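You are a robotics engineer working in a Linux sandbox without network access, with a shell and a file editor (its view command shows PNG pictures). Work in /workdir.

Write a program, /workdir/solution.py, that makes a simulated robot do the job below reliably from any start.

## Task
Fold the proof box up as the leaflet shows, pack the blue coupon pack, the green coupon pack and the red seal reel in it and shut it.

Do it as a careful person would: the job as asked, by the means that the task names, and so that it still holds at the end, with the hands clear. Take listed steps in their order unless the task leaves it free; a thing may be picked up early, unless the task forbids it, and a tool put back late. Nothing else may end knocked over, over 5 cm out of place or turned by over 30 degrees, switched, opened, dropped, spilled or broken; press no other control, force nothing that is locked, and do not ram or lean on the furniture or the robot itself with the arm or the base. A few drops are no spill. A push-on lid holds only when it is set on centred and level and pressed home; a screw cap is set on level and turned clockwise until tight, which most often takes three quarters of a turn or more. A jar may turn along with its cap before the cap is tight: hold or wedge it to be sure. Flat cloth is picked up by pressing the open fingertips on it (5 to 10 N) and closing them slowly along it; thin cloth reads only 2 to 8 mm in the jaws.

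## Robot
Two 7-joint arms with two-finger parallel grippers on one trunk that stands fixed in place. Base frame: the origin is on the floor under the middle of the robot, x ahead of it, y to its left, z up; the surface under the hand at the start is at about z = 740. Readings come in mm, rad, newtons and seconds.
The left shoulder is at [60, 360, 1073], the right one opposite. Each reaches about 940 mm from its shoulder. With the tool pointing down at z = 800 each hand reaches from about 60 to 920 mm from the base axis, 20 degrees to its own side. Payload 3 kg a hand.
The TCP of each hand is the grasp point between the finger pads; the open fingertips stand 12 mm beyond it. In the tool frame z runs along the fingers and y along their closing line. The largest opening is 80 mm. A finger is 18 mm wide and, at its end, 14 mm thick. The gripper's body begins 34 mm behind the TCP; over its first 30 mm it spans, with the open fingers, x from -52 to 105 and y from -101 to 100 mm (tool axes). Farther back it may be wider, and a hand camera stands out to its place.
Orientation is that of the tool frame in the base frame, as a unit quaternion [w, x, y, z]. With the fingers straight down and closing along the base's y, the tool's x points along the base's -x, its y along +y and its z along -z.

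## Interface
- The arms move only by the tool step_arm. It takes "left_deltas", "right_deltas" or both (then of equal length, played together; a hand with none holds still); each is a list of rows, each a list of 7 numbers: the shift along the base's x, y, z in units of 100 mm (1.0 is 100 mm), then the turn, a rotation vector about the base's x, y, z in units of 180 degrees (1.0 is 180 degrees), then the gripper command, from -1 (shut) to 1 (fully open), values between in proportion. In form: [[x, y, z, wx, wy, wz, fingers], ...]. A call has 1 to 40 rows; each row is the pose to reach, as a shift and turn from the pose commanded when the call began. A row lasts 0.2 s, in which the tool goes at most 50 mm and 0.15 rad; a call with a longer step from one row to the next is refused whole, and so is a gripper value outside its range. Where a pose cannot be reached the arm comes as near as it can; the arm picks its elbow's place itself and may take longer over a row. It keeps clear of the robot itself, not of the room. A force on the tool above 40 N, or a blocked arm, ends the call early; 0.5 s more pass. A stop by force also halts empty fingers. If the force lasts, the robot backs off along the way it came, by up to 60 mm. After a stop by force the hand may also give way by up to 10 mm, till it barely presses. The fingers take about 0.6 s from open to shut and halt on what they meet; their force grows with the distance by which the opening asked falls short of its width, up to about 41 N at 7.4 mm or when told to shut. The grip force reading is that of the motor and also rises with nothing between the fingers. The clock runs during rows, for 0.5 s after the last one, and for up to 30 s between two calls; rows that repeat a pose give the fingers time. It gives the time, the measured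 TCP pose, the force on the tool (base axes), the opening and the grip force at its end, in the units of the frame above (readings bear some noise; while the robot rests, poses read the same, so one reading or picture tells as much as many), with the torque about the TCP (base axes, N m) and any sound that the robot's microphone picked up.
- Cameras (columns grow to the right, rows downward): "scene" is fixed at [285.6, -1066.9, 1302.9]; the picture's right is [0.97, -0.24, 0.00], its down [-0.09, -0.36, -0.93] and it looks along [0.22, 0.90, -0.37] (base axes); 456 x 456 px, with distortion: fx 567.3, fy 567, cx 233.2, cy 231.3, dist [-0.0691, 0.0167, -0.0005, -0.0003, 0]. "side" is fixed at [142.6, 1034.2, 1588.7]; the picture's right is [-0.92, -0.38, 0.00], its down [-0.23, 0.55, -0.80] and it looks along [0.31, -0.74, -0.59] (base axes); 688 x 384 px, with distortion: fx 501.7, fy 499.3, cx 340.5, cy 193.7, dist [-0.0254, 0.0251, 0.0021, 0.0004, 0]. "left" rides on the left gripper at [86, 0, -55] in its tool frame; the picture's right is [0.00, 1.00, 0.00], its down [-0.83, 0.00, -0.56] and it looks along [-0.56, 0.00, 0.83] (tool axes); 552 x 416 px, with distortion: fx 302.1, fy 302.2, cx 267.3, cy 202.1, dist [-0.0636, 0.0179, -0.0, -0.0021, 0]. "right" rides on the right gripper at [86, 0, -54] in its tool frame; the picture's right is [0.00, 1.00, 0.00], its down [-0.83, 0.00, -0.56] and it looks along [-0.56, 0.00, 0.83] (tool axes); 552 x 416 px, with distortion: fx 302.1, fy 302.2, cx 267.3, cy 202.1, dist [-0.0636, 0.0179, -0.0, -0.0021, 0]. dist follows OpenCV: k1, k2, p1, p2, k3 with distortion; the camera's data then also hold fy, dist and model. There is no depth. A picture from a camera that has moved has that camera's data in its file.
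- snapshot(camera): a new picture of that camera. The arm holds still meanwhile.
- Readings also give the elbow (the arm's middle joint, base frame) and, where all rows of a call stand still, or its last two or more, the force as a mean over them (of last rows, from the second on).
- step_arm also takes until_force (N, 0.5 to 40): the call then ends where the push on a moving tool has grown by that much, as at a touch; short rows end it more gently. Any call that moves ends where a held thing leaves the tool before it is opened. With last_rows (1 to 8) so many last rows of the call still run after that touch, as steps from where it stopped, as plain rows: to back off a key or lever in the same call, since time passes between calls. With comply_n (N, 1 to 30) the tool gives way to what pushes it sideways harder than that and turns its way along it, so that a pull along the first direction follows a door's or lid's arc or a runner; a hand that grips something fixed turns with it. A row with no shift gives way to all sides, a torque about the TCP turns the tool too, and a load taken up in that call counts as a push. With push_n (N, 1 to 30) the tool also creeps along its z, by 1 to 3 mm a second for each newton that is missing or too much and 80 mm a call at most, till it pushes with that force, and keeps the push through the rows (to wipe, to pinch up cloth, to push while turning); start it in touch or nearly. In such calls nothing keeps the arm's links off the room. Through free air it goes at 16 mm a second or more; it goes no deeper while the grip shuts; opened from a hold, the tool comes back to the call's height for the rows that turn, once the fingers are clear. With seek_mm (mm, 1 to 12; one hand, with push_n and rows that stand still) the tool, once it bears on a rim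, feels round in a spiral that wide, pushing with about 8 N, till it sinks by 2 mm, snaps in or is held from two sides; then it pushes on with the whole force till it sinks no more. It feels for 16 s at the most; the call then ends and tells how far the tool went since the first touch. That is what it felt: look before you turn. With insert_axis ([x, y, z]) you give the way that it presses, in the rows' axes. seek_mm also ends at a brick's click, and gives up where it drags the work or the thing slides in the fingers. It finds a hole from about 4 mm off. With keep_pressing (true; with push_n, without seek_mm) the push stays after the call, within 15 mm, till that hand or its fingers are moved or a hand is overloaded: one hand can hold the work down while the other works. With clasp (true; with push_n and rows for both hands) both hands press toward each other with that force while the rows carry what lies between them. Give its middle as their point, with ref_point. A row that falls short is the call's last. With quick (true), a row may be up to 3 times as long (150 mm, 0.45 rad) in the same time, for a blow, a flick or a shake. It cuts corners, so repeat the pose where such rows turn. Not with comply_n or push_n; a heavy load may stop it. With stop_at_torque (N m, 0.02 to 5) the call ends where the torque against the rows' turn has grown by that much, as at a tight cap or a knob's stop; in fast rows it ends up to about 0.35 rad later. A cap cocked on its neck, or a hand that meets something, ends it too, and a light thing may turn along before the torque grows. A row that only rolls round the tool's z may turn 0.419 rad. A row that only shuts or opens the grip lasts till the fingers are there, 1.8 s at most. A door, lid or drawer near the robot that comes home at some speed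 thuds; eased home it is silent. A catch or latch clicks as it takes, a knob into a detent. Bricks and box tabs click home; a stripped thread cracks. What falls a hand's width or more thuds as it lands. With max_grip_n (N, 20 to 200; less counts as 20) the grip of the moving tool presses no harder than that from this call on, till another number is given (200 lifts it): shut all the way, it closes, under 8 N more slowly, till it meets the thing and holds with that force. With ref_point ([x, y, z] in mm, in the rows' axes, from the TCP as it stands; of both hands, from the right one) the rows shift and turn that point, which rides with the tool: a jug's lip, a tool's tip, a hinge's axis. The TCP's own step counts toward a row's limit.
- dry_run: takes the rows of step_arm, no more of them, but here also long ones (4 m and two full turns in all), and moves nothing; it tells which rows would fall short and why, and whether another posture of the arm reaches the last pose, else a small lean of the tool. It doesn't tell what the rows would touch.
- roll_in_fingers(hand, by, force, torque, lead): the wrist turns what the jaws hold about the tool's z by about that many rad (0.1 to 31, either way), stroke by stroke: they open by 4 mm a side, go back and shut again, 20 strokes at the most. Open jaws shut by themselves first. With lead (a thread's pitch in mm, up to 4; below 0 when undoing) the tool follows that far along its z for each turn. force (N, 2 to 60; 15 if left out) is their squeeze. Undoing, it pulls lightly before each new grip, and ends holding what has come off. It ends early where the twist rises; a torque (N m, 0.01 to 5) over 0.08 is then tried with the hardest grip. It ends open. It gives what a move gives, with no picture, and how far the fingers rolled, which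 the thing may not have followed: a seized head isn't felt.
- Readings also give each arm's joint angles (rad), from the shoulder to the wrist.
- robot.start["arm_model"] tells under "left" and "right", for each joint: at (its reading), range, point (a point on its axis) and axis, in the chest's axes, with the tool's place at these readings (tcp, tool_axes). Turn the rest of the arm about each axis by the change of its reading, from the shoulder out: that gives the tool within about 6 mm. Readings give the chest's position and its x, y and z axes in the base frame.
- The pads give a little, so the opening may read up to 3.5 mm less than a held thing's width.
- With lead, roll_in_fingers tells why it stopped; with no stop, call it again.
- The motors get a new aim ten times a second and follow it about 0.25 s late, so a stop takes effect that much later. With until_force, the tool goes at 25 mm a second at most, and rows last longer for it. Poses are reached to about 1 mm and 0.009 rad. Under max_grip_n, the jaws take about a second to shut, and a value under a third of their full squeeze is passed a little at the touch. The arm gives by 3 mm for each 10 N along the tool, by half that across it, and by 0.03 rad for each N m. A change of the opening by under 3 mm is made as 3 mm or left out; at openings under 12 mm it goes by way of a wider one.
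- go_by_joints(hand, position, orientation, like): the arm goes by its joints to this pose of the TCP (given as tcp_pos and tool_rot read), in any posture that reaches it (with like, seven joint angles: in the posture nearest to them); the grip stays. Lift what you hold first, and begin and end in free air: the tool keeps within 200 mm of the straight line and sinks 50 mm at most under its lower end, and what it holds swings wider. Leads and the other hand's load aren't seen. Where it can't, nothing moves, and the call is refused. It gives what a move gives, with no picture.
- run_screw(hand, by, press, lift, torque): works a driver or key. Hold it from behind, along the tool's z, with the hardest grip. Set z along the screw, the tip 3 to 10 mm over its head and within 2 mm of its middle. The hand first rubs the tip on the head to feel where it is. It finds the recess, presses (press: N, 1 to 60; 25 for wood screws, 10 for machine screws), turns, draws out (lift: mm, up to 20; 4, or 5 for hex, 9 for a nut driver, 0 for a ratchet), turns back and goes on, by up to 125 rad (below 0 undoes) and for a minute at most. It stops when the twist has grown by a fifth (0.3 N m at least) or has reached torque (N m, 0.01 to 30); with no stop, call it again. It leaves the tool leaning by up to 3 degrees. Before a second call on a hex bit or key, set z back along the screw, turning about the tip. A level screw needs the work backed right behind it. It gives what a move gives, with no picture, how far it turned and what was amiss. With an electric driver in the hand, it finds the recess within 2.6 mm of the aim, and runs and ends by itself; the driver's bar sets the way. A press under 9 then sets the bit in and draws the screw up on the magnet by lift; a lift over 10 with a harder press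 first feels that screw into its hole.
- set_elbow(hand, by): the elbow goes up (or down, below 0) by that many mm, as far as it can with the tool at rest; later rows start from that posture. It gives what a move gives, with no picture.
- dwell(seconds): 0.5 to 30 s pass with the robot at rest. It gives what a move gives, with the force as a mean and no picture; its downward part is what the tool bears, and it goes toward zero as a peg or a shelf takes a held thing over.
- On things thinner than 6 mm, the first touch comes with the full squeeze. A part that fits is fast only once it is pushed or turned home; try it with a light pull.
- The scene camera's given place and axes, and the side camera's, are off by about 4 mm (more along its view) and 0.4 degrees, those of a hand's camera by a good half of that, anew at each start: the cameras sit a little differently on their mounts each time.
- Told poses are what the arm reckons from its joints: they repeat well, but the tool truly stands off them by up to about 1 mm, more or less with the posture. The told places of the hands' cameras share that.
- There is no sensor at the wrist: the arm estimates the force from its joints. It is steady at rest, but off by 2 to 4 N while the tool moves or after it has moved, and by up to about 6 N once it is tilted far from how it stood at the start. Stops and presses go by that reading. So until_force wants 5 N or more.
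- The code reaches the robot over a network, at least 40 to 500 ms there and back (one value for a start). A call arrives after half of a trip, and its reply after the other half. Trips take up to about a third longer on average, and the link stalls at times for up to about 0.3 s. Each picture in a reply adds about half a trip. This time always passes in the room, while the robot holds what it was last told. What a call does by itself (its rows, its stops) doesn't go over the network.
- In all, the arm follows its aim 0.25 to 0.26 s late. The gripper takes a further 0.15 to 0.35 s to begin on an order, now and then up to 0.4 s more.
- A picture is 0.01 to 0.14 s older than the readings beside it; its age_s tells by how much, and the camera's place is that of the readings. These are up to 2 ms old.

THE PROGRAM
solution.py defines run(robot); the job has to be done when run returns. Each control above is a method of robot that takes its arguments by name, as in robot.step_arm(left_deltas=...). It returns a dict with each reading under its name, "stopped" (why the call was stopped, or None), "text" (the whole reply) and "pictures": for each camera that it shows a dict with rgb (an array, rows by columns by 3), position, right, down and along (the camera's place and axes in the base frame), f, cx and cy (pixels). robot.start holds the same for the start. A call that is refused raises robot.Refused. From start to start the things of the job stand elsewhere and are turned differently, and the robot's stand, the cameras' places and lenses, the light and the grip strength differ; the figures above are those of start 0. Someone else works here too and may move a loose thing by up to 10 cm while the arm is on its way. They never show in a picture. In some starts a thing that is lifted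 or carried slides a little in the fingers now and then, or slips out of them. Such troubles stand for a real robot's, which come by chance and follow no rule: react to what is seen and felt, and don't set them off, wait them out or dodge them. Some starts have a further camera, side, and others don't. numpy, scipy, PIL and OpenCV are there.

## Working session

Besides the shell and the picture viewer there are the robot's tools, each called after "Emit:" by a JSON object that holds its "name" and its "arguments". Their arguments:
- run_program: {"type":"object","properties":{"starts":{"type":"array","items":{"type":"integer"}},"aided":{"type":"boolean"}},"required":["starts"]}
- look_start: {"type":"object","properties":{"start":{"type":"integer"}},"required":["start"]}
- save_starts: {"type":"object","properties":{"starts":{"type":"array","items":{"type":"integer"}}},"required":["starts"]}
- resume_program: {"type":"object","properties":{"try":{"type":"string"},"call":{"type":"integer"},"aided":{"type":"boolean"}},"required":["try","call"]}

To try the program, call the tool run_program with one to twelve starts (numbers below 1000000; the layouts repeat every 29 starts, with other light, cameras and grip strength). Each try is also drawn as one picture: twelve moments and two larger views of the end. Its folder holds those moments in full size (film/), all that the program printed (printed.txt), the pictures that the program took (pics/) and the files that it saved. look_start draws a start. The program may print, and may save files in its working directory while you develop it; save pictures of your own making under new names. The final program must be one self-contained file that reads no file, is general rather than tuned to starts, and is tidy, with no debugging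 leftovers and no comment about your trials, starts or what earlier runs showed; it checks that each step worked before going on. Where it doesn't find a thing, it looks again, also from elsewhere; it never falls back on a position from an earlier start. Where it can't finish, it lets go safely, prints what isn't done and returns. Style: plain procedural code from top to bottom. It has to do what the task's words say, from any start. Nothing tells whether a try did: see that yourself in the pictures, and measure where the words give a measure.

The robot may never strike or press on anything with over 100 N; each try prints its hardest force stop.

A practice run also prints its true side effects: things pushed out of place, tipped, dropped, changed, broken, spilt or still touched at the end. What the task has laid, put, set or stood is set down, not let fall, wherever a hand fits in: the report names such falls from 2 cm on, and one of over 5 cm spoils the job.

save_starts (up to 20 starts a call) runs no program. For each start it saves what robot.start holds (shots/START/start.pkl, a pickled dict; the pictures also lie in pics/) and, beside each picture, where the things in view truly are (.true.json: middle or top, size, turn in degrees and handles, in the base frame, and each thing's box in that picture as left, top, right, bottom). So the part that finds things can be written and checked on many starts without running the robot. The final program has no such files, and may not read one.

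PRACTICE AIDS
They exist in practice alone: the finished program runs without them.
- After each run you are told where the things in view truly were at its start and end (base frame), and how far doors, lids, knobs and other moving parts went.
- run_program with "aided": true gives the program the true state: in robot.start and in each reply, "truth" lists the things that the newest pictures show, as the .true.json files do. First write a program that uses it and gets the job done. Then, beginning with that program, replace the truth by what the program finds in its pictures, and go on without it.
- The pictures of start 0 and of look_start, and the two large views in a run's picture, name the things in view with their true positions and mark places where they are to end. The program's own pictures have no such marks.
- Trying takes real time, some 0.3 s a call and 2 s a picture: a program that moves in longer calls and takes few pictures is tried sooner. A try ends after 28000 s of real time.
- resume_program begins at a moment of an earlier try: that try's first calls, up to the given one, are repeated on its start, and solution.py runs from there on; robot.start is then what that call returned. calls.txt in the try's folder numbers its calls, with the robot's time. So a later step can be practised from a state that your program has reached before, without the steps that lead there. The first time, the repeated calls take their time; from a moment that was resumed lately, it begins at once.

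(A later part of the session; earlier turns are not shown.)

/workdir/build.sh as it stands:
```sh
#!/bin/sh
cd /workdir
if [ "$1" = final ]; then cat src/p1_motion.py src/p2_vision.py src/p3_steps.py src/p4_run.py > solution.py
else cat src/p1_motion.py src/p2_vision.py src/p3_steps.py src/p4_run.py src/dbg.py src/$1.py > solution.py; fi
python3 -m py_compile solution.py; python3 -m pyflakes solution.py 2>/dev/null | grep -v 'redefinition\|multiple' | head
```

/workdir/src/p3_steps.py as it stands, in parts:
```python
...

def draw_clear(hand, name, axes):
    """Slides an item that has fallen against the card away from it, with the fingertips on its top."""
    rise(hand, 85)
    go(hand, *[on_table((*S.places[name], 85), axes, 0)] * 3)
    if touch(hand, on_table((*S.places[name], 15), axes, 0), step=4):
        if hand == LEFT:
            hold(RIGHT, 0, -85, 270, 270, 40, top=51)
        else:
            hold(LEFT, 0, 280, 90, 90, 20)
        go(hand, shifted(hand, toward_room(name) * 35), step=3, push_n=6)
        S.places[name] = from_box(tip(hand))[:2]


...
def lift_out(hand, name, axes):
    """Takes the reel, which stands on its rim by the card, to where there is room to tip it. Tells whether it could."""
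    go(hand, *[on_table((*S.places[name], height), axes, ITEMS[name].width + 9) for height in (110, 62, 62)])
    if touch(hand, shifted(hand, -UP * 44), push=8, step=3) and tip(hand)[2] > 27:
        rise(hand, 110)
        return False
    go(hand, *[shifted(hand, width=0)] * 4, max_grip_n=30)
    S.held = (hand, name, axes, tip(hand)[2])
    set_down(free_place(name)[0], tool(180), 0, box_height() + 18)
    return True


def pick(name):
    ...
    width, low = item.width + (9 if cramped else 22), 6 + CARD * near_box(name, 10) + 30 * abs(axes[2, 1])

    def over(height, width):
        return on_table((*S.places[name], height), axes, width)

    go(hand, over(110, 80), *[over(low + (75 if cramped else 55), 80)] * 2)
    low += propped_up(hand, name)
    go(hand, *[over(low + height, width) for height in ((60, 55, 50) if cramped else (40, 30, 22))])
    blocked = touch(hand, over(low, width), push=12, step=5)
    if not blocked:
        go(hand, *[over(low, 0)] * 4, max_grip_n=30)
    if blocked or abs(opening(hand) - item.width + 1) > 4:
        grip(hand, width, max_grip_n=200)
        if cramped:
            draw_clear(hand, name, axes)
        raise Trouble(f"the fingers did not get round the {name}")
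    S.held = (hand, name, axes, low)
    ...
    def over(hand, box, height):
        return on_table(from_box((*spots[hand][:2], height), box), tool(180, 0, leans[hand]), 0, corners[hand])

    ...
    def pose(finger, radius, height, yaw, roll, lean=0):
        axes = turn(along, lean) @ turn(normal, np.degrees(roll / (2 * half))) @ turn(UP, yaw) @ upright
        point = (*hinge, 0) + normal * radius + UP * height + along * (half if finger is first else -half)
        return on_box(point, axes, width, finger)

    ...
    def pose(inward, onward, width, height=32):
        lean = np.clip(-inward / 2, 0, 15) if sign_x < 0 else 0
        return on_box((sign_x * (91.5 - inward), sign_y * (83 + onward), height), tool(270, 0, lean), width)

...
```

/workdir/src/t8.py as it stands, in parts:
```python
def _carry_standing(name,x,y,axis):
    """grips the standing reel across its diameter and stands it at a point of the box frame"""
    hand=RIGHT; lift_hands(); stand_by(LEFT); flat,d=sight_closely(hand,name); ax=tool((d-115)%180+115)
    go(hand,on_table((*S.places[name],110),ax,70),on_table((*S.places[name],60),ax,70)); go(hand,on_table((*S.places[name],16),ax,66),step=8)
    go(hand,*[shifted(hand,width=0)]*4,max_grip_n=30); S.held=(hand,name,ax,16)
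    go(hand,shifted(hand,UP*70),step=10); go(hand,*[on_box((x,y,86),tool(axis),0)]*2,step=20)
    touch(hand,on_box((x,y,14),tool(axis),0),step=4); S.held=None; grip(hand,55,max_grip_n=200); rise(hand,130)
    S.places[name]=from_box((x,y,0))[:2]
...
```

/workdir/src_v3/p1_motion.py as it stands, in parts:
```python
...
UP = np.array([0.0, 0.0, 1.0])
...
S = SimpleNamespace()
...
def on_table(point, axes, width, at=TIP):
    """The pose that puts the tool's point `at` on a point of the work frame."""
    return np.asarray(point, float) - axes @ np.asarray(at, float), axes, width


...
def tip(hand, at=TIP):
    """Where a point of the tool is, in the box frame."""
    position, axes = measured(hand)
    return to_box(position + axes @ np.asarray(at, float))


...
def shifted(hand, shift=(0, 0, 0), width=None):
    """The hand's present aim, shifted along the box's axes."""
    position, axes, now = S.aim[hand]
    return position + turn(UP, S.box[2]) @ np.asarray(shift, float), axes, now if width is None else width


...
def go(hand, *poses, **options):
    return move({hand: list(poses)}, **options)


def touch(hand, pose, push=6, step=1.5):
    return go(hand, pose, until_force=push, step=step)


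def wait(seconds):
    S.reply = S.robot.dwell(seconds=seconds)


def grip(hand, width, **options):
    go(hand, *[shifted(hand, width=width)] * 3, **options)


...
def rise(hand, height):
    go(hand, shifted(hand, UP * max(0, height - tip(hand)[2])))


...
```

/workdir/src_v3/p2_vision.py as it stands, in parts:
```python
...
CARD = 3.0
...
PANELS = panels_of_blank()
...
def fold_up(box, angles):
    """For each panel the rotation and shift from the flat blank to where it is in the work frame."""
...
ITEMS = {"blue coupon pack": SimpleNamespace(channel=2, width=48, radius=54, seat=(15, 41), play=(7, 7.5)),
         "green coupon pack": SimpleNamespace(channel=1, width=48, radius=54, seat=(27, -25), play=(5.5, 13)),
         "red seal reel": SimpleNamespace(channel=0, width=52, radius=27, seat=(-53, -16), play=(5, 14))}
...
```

Emit:
{"name": "resume_program", "arguments": {"try": "runs/143_start241", "call": 490, "aided": true}}

```text
start 241: the program ran to its end; ended at 917 s after 151 calls; force stops 0; side effects: none; picture: runs/149_start241/film.png
truly, at the start (base frame, mm): proof box middle [449.0, -12.0, 741.0], turned -20.0 degrees; blue coupon pack middle [780.0, 338.0, 750.0], turned -168.0 degrees; proof box inside top [449.0, -11.0, 743.0], turned -20.0 degrees; green coupon pack middle [512.0, 357.0, 750.0], turned -8.0 degrees; red seal reel middle [530.0, -259.0, 751.0], turned -112.0 degrees; proof box right front ear middle [519.0, -158.0, 741.0], turned to -0.0 degrees (shut 90.0, open 0.0); proof box right side middle [557.0, -52.0, 741.0], turned to 0.0 degrees (shut 90.0, open 0.0); proof box lid flap middle [558.0, 286.0, 741.0], turned to 0.0 degrees (shut 90.0, open 0.0); leaflet middle [800.0, 2.0, 873.0], turned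 -80.0 degrees; proof box lid middle [523.0, 191.0, 741.0], turned to 0.0 degrees (shut 90.0, open 0.0); proof box left lid wing middle [425.0, 230.0, 741.0], turned to 0.0 degrees (shut 90.0, open 0.0); proof box right lid wing middle [624.0, 157.0, 741.0], turned to 0.0 degrees (shut 90.0, open 0.0); proof box right back ear middle [595.0, 52.0, 741.0], turned to 0.0 degrees (shut 90.0, open 0.0); proof box front wall middle [411.0, -116.0, 741.0], turned to -0.0 degrees (shut 90.0, open 0.0); proof box wall top middle [401.0, -142.0, 741.0], turned to -0.0 degrees (shut 90.0, open 0.0); proof box back wall middle [487.0, 92.0, 741.0], turned to -0.0 degrees (shut 90.0, open 0.0)
truly, at the end (base frame, mm): proof box middle [483.0, -463.0, 741.0], turned -90.0 degrees; blue coupon pack middle [523.0, -479.0, 753.0], turned 90.0 degrees; proof box inside top [484.0, -463.0, 743.0], turned -90.0 degrees; green coupon pack middle [456.0, -489.0, 753.0], turned -91.0 degrees; red seal reel middle [418.0, -397.0, 767.0], turned 90.0 degrees; proof box left side middle [483.0, -372.0, 766.0], turned to 91.6 degrees (shut 90.0, open 0.0); proof box left back ear middle [564.0, -400.0, 765.0], turned to 94.1 degrees (shut 90.0, open 0.0); proof box wall top middle [399.0, -462.0, 790.0], turned to 88.9 degrees (shut 90.0, open 0.0); proof box left lid wing middle [694.0, -377.0, 789.0], turned to 88.5 degrees (shut 90.0, open 0.0); proof box inner wall middle [403.0, -462.0, 766.0], turned to 90.2 degrees (shut 90.0, open 0.0); proof box front wall middle [396.0, -462.0, 766.0], turned to 89.4 degrees (shut 90.0, open 0.0); proof box back wall middle [593.0, -464.0, 745.0], turned to 8.4 degrees (shut 90.0, open 0.0); proof box right back ear middle [564.0, -528.0, 766.0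], turned to 92.6 degrees (shut 90.0, open 0.0); proof box lid middle [695.0, -465.0, 771.0], turned to 7.4 degrees (shut 90.0, open 0.0); proof box right side middle [482.0, -555.0, 766.0], turned to 89.1 degrees (shut 90.0, open 0.0); proof box lid flap middle [775.0, -465.0, 812.0], turned to 69.1 degrees (shut 90.0, open 0.0)
truly, parts that move: proof box right front ear turns from 90 (shut) to 0 (open) degrees: -0 at the start, -0 to 89.6 on the way, 89.6 at the end; proof box right side turns from 90 (shut) to 0 (open) degrees: 0 at the start, 0 to 89.1 on the way, 89.1 at the end; proof box lid flap turns from 90 (shut) to 0 (open) degrees: 0 at the start, 0 to 69.1 on the way, 69.1 at the end; proof box lid turns from 90 (shut) to 0 (open) degrees: 0 at the start, 0 to 7.6 on the way, 7.4 at the end; proof box left lid wing turns from 90 (shut) to 0 (open) degrees: 0 at the start, 0 to 88.5 on the way, 88.5 at the end; proof box right lid wing turns from 90 (shut) to 0 (open) degrees: 0 at the start, 0 to 89.5 on the way, 89.4 at the end; proof box right back ear turns from 90 (shut) to 0 (open) degrees: 0 at the start, 0 to 92.7 on the way, 92.6 at the end; proof box front wall turns from 90 (shut) to 0 (open) degrees: -0 at the start, -0 to 89.4 on the way, 89.4 at the end
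RESULT (-52, -64, 270) [-69.9 -64.4  29. ] False troubles 6 [array([  50., -362.,   13.]), array([ -17., -373.,   13.]), array([ -56., -281.,   27.])]
```

```bash
cd /workdir; grep -v "pack: \[" runs/149_start241/dbg.txt | cut -c1-230 | head -30; python3 dev/m.py 4 0.8 149:8..20
```

```text
#503 locate: [ 482.6 -115.2    0.3] err [-0.1 -0.4  0.2] | bw=3 lid=4 flap=68 nw=90 fw=91 | TRUE fw=89 iw=90 llw=88 ls=89 lid=4 lf=69 rbe=93 rfe=90 rlw=90 rs=89 wt=89
stock: goal [ 476. -114.    0.] edge 294.0 {'blue coupon pack': array([496.6, -75.6]), 'green coupon pack': array([ 508.2, -139.7]), 'red seal reel': array([ 526.6, -385.5])}
  #506 sight red  [ 527.1 -385. ] -90 flat False err (array([ 1.1, -0. ]), 764, -89)
  #515 [798]   heard: thud ('l', [495.0, 99.0, 975.0], [0.2, 0.3, -0.6]) ('r', [496.0, -161.0, 975.0], [-1.3, -0.6, 1.6])
  #533 sight red  [ 414.  -182.2] -90 flat False err (array([ 1. , -2.2]), 769, -89)
pack red seal reel: the red seal reel did not lie flat
  TROUBLE 542 [('pack', 870), ('pick', 817)]
#560 persist: [ 478.6 -116.8   -0.9] err [ -4.  346.1  89.7] | bw=2 lid=5 flap=67 nw=90 fw=91 | TRUE bw=8 lbe=94 ls=92
pack red seal reel: the box was not found
  TROUBLE 560 [('locate', 1633), ('locate', 666), ('find_box_anew', 622)]
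  #572 go_by_joints right 
#577 persist: [ 478.6 -116.8   -0.9] err [ -4.  346.1  89.7] | bw=2 lid=5 flap=67 nw=90 fw=91 | TRUE 
pack red seal reel: the box was not found
  TROUBLE 577 [('locate', 1633), ('locate', 666), ('find_box_anew', 622)]
#593 persist: [ 478.6 -116.8   -0.9] err [ -4.  346.   89.6] | bw=2 lid=5 flap=67 nw=90 fw=91 | TRUE lid=7
pack red seal reel: the box was not found
  TROUBLE 593 [('locate', 1633), ('locate', 666), ('find_box_anew', 622)]
#609 persist: [ 478.6 -116.8   -0.9] err [ -4.  346.1  89.7] | bw=2 lid=5 flap=67 nw=90 fw=91 | TRUE 
pack red seal reel: the box was not found
  TROUBLE 609 [('locate', 1633), ('locate', 666), ('find_box_anew', 622)]
#625 persist: [ 478.6 -116.8   -0.9] err [ -4.  346.1  89.7] | bw=2 lid=5 flap=67 nw=90 fw=91 | TRUE 
pack red seal reel: the box was not found
  TROUBLE 625 [('locate', 1633), ('locate', 666), ('find_box_anew', 622)]
#641 persist: [ 478.6 -116.8   -0.9] err [ -4.  346.   89.6] | bw=2 lid=5 flap=67 nw=90 fw=91 | TRUE 
RESULT (-52, -64, 270) [-69.9 -64.4  29. ] False troubles 6 [array([  50., -362.,   13.]), array([ -17., -373.,   13.]), array([ -56., -281.,   27.])]
(999, 1768, 3) 12
```

View /workdir/dev/a.png

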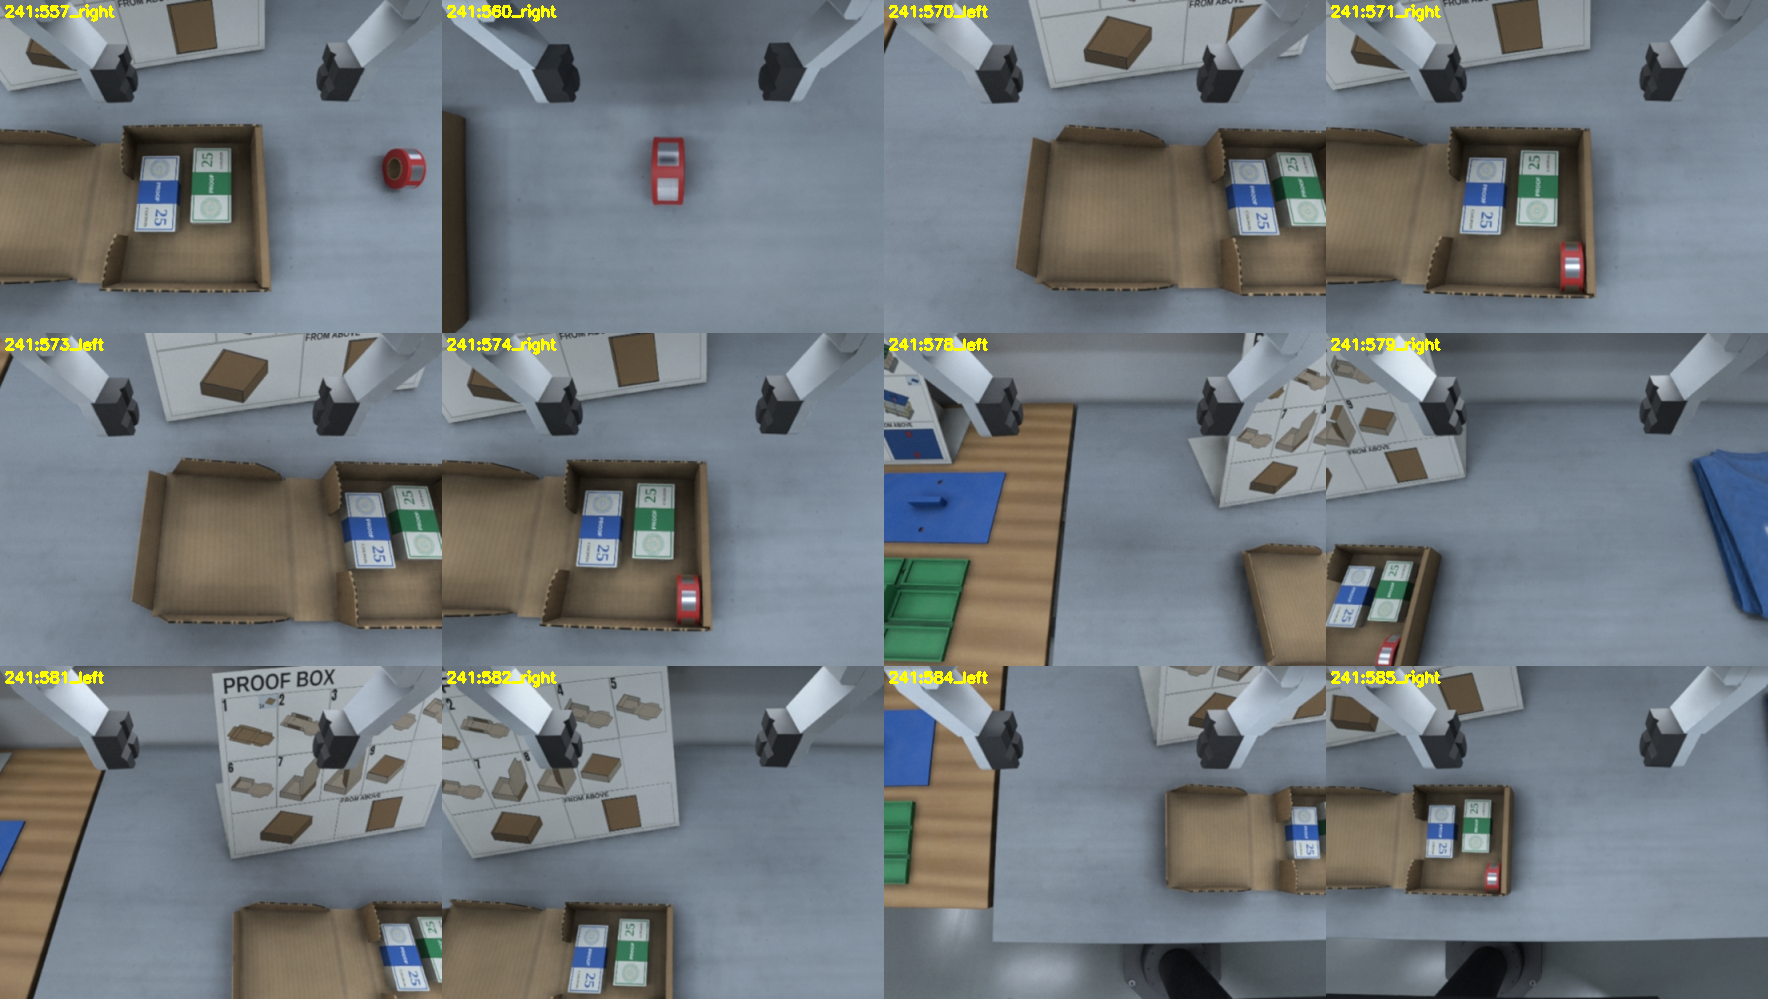

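```bash
cd /workdir; python3 - <<'E'
p='src/p3_steps.py'; s=open(p).read()
def rep(a,b):
    global s
    assert s.count(a)==1,a
    s=s.replace(a,b)
rep('''def draw_clear(''','''def card_in_jaws(pose):
    """Whether a standing part of the box would be between the fingertips in this pose."""
    position, axes, width = pose
    ends = np.array([position + axes @ (0, side * (width / 2 + 2), 6) for side in (-1, 1)])
    for name, (rotation, shift) in fold_up(S.box, S.angles).items():
        a, b = (ends - shift) @ rotation - UP * CARD / 2
        if a[2] * b[2] < 0 and abs(rotation[2, 2]) < 0.7:
            x, y, _ = a + (b - a) * a[2] / (a[2] - b[2])
            if cv2.pointPolygonTest(np.float32(PANELS[name][3]), (x, y), False) > 0:
                return True
    return False


def draw_clear(''')
a=s.index('    go(hand, *[on_table((*S.places[name], height), axes, ITEMS[name].width + 9)'); b=s.index('    go(hand, *[shifted(hand, width=0)] * 4')
s=s[:a]+'''    *way, down = [on_table((*S.places[name], height), axes, ITEMS[name].width + 9) for height in (110, 62, 62, 18)]
    go(hand, *way)
    if card_in_jaws(down) or (touch(hand, down, push=8, step=3) and tip(hand)[2] > 27):
        rise(hand, 110)
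        return False
'''+s[b:]
rep('''    blocked = touch(hand, over(low, width), push=12, step=5)''','''    blocked = card_in_jaws(over(low, width)) or touch(hand, over(low, width), push=12, step=5)''')
open(p,'w').write(s)
p='src/t8.py'; s=open(p).read()
s=s.replace("grip(hand,55,max_grip_n=200); rise(hand,130)","grip(hand,58,max_grip_n=200); wait(1); go(hand,shifted(hand,UP*45),step=5); rise(hand,130)")
s=s.replace("tries=6","tries=4")
open(p,'w').write(s)
E
echo "[(-46,-63,270),(-55,-18,180),(-20,-103,270),(-75,-20,180)]" > case.txt
./build.sh t8
```

```text
(no output)
```

Emit:
{"name": "resume_program", "arguments": {"try": "runs/143_start241", "call": 490, "aided": true}}

```text
start 241: the program ran to its end; ended at 1449 s after 480 calls; force stops 0; side effects: none; picture: runs/150_start241/film.png
truly, at the start (base frame, mm): proof box middle [449.0, -12.0, 741.0], turned -20.0 degrees; blue coupon pack middle [780.0, 338.0, 750.0], turned -168.0 degrees; proof box inside top [449.0, -11.0, 743.0], turned -20.0 degrees; green coupon pack middle [512.0, 357.0, 750.0], turned -8.0 degrees; red seal reel middle [530.0, -259.0, 751.0], turned -112.0 degrees; proof box right front ear middle [519.0, -158.0, 741.0], turned to -0.0 degrees (shut 90.0, open 0.0); proof box right side middle [557.0, -52.0, 741.0], turned to 0.0 degrees (shut 90.0, open 0.0); proof box lid flap middle [558.0, 286.0, 741.0], turned to 0.0 degrees (shut 90.0, open 0.0); leaflet middle [800.0, 2.0, 873.0], turned -80.0 degrees; proof box lid middle [523.0, 191.0, 741.0], turned to 0.0 degrees (shut 90.0, open 0.0); proof box left lid wing middle [425.0, 230.0, 741.0], turned to 0.0 degrees (shut 90.0, open 0.0); proof box right lid wing middle [624.0, 157.0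, 741.0], turned to 0.0 degrees (shut 90.0, open 0.0); proof box right back ear middle [595.0, 52.0, 741.0], turned to 0.0 degrees (shut 90.0, open 0.0); proof box front wall middle [411.0, -116.0, 741.0], turned to -0.0 degrees (shut 90.0, open 0.0); proof box wall top middle [401.0, -142.0, 741.0], turned to -0.0 degrees (shut 90.0, open 0.0); proof box back wall middle [487.0, 92.0, 741.0], turned to -0.0 degrees (shut 90.0, open 0.0)
truly, at the end (base frame, mm): proof box middle [475.0, -118.0, 741.0], turned -2.0 degrees; blue coupon pack middle [492.0, -78.0, 753.0], turned 178.0 degrees; proof box inside top [475.0, -116.0, 743.0], turned -2.0 degrees; green coupon pack middle [501.0, -144.0, 753.0], turned -2.0 degrees; red seal reel middle [421.0, -133.0, 754.0], turned 21.0 degrees; proof box wall top middle [472.0, -201.0, 790.0], turned to 88.9 degrees (shut 90.0, open 0.0); proof box lid flap middle [486.0, 183.0, 783.0], turned to 69.1 degrees (shut 90.0, open 0.0); proof box inner wall middle [472.0, -197.0, 766.0], turned to 90.2 degrees (shut 90.0, open 0.0); proof box front wall middle [472.0, -204.0, 766.0], turned to 89.4 degrees (shut 90.0, open 0.0); proof box right lid wing middle [570.0, 96.0, 773.0], turned to 89.5 degrees (shut 90.0, open 0.0); proof box right front ear middle [535.0, -203.0, 766.0], turned to 89.6 degrees (shut 90.0, open 0.0); proof box lid middle [483.0, 98.0, 754.0], turned to 4.5 degrees (shut 90.0, open 0.0); proof box left lid wing middle [395.0, 102.0, 773.0], turned to 88.5 degrees (shut 90.0, open 0.0); proof box right side middle [567.0, -121.0, 766.0], turned to 89.1 degrees (shut 90.0, open 0.0); proof box left side middle [383.0, -114.0, 766.0], turned to 89.1 degrees (shut 90.0, open 0.0); proof box right back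 ear middle [543.0, -38.0, 766.0], turned to 92.6 degrees (shut 90.0, open 0.0)
truly, parts that move: proof box right front ear turns from 90 (shut) to 0 (open) degrees: -0 at the start, -0 to 89.6 on the way, 89.6 at the end; proof box right side turns from 90 (shut) to 0 (open) degrees: 0 at the start, 0 to 89.1 on the way, 89.1 at the end; proof box lid flap turns from 90 (shut) to 0 (open) degrees: 0 at the start, 0 to 69.1 on the way, 69.1 at the end; proof box lid turns from 90 (shut) to 0 (open) degrees: 0 at the start, 0 to 4.5 on the way, 4.5 at the end; proof box left lid wing turns from 90 (shut) to 0 (open) degrees: 0 at the start, 0 to 88.5 on the way, 88.5 at the end; proof box right lid wing turns from 90 (shut) to 0 (open) degrees: 0 at the start, 0 to 89.5 on the way, 89.5 at the end; proof box right back ear turns from 90 (shut) to 0 (open) degrees: 0 at the start, 0 to 92.7 on the way, 92.6 at the end; proof box front wall turns from 90 (shut) to 0 (open) degrees: -0 at the start, -0 to 89.4 on the way, 89.4 at the end
RESULT (-46, -63, 270) [-49.9 -63.4  27. ] True troubles 2 [array([16., 40., 13.]), array([ 26., -25.,  13.]), array([-52., -16.,  14.])]
RESULT (-55, -18, 180) [-55.2 -17.7  27. ] True troubles 2 [array([16., 41., 13.]), array([ 26., -25.,  13.]), array([-53., -16.,  14.])]
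RESULT (-20, -103, 270) [ -19.6 -104.5   24. ] True troubles 2 [array([16., 41., 13.]), array([ 27., -25.,  13.]), array([-53., -17.,  14.])]
RESULT (-75, -20, 180) [-75.3 -20.3  27. ] True troubles 2 [array([16., 40., 13.]), array([ 27., -25.,  13.]), array([-53., -17.,  14.])]
```

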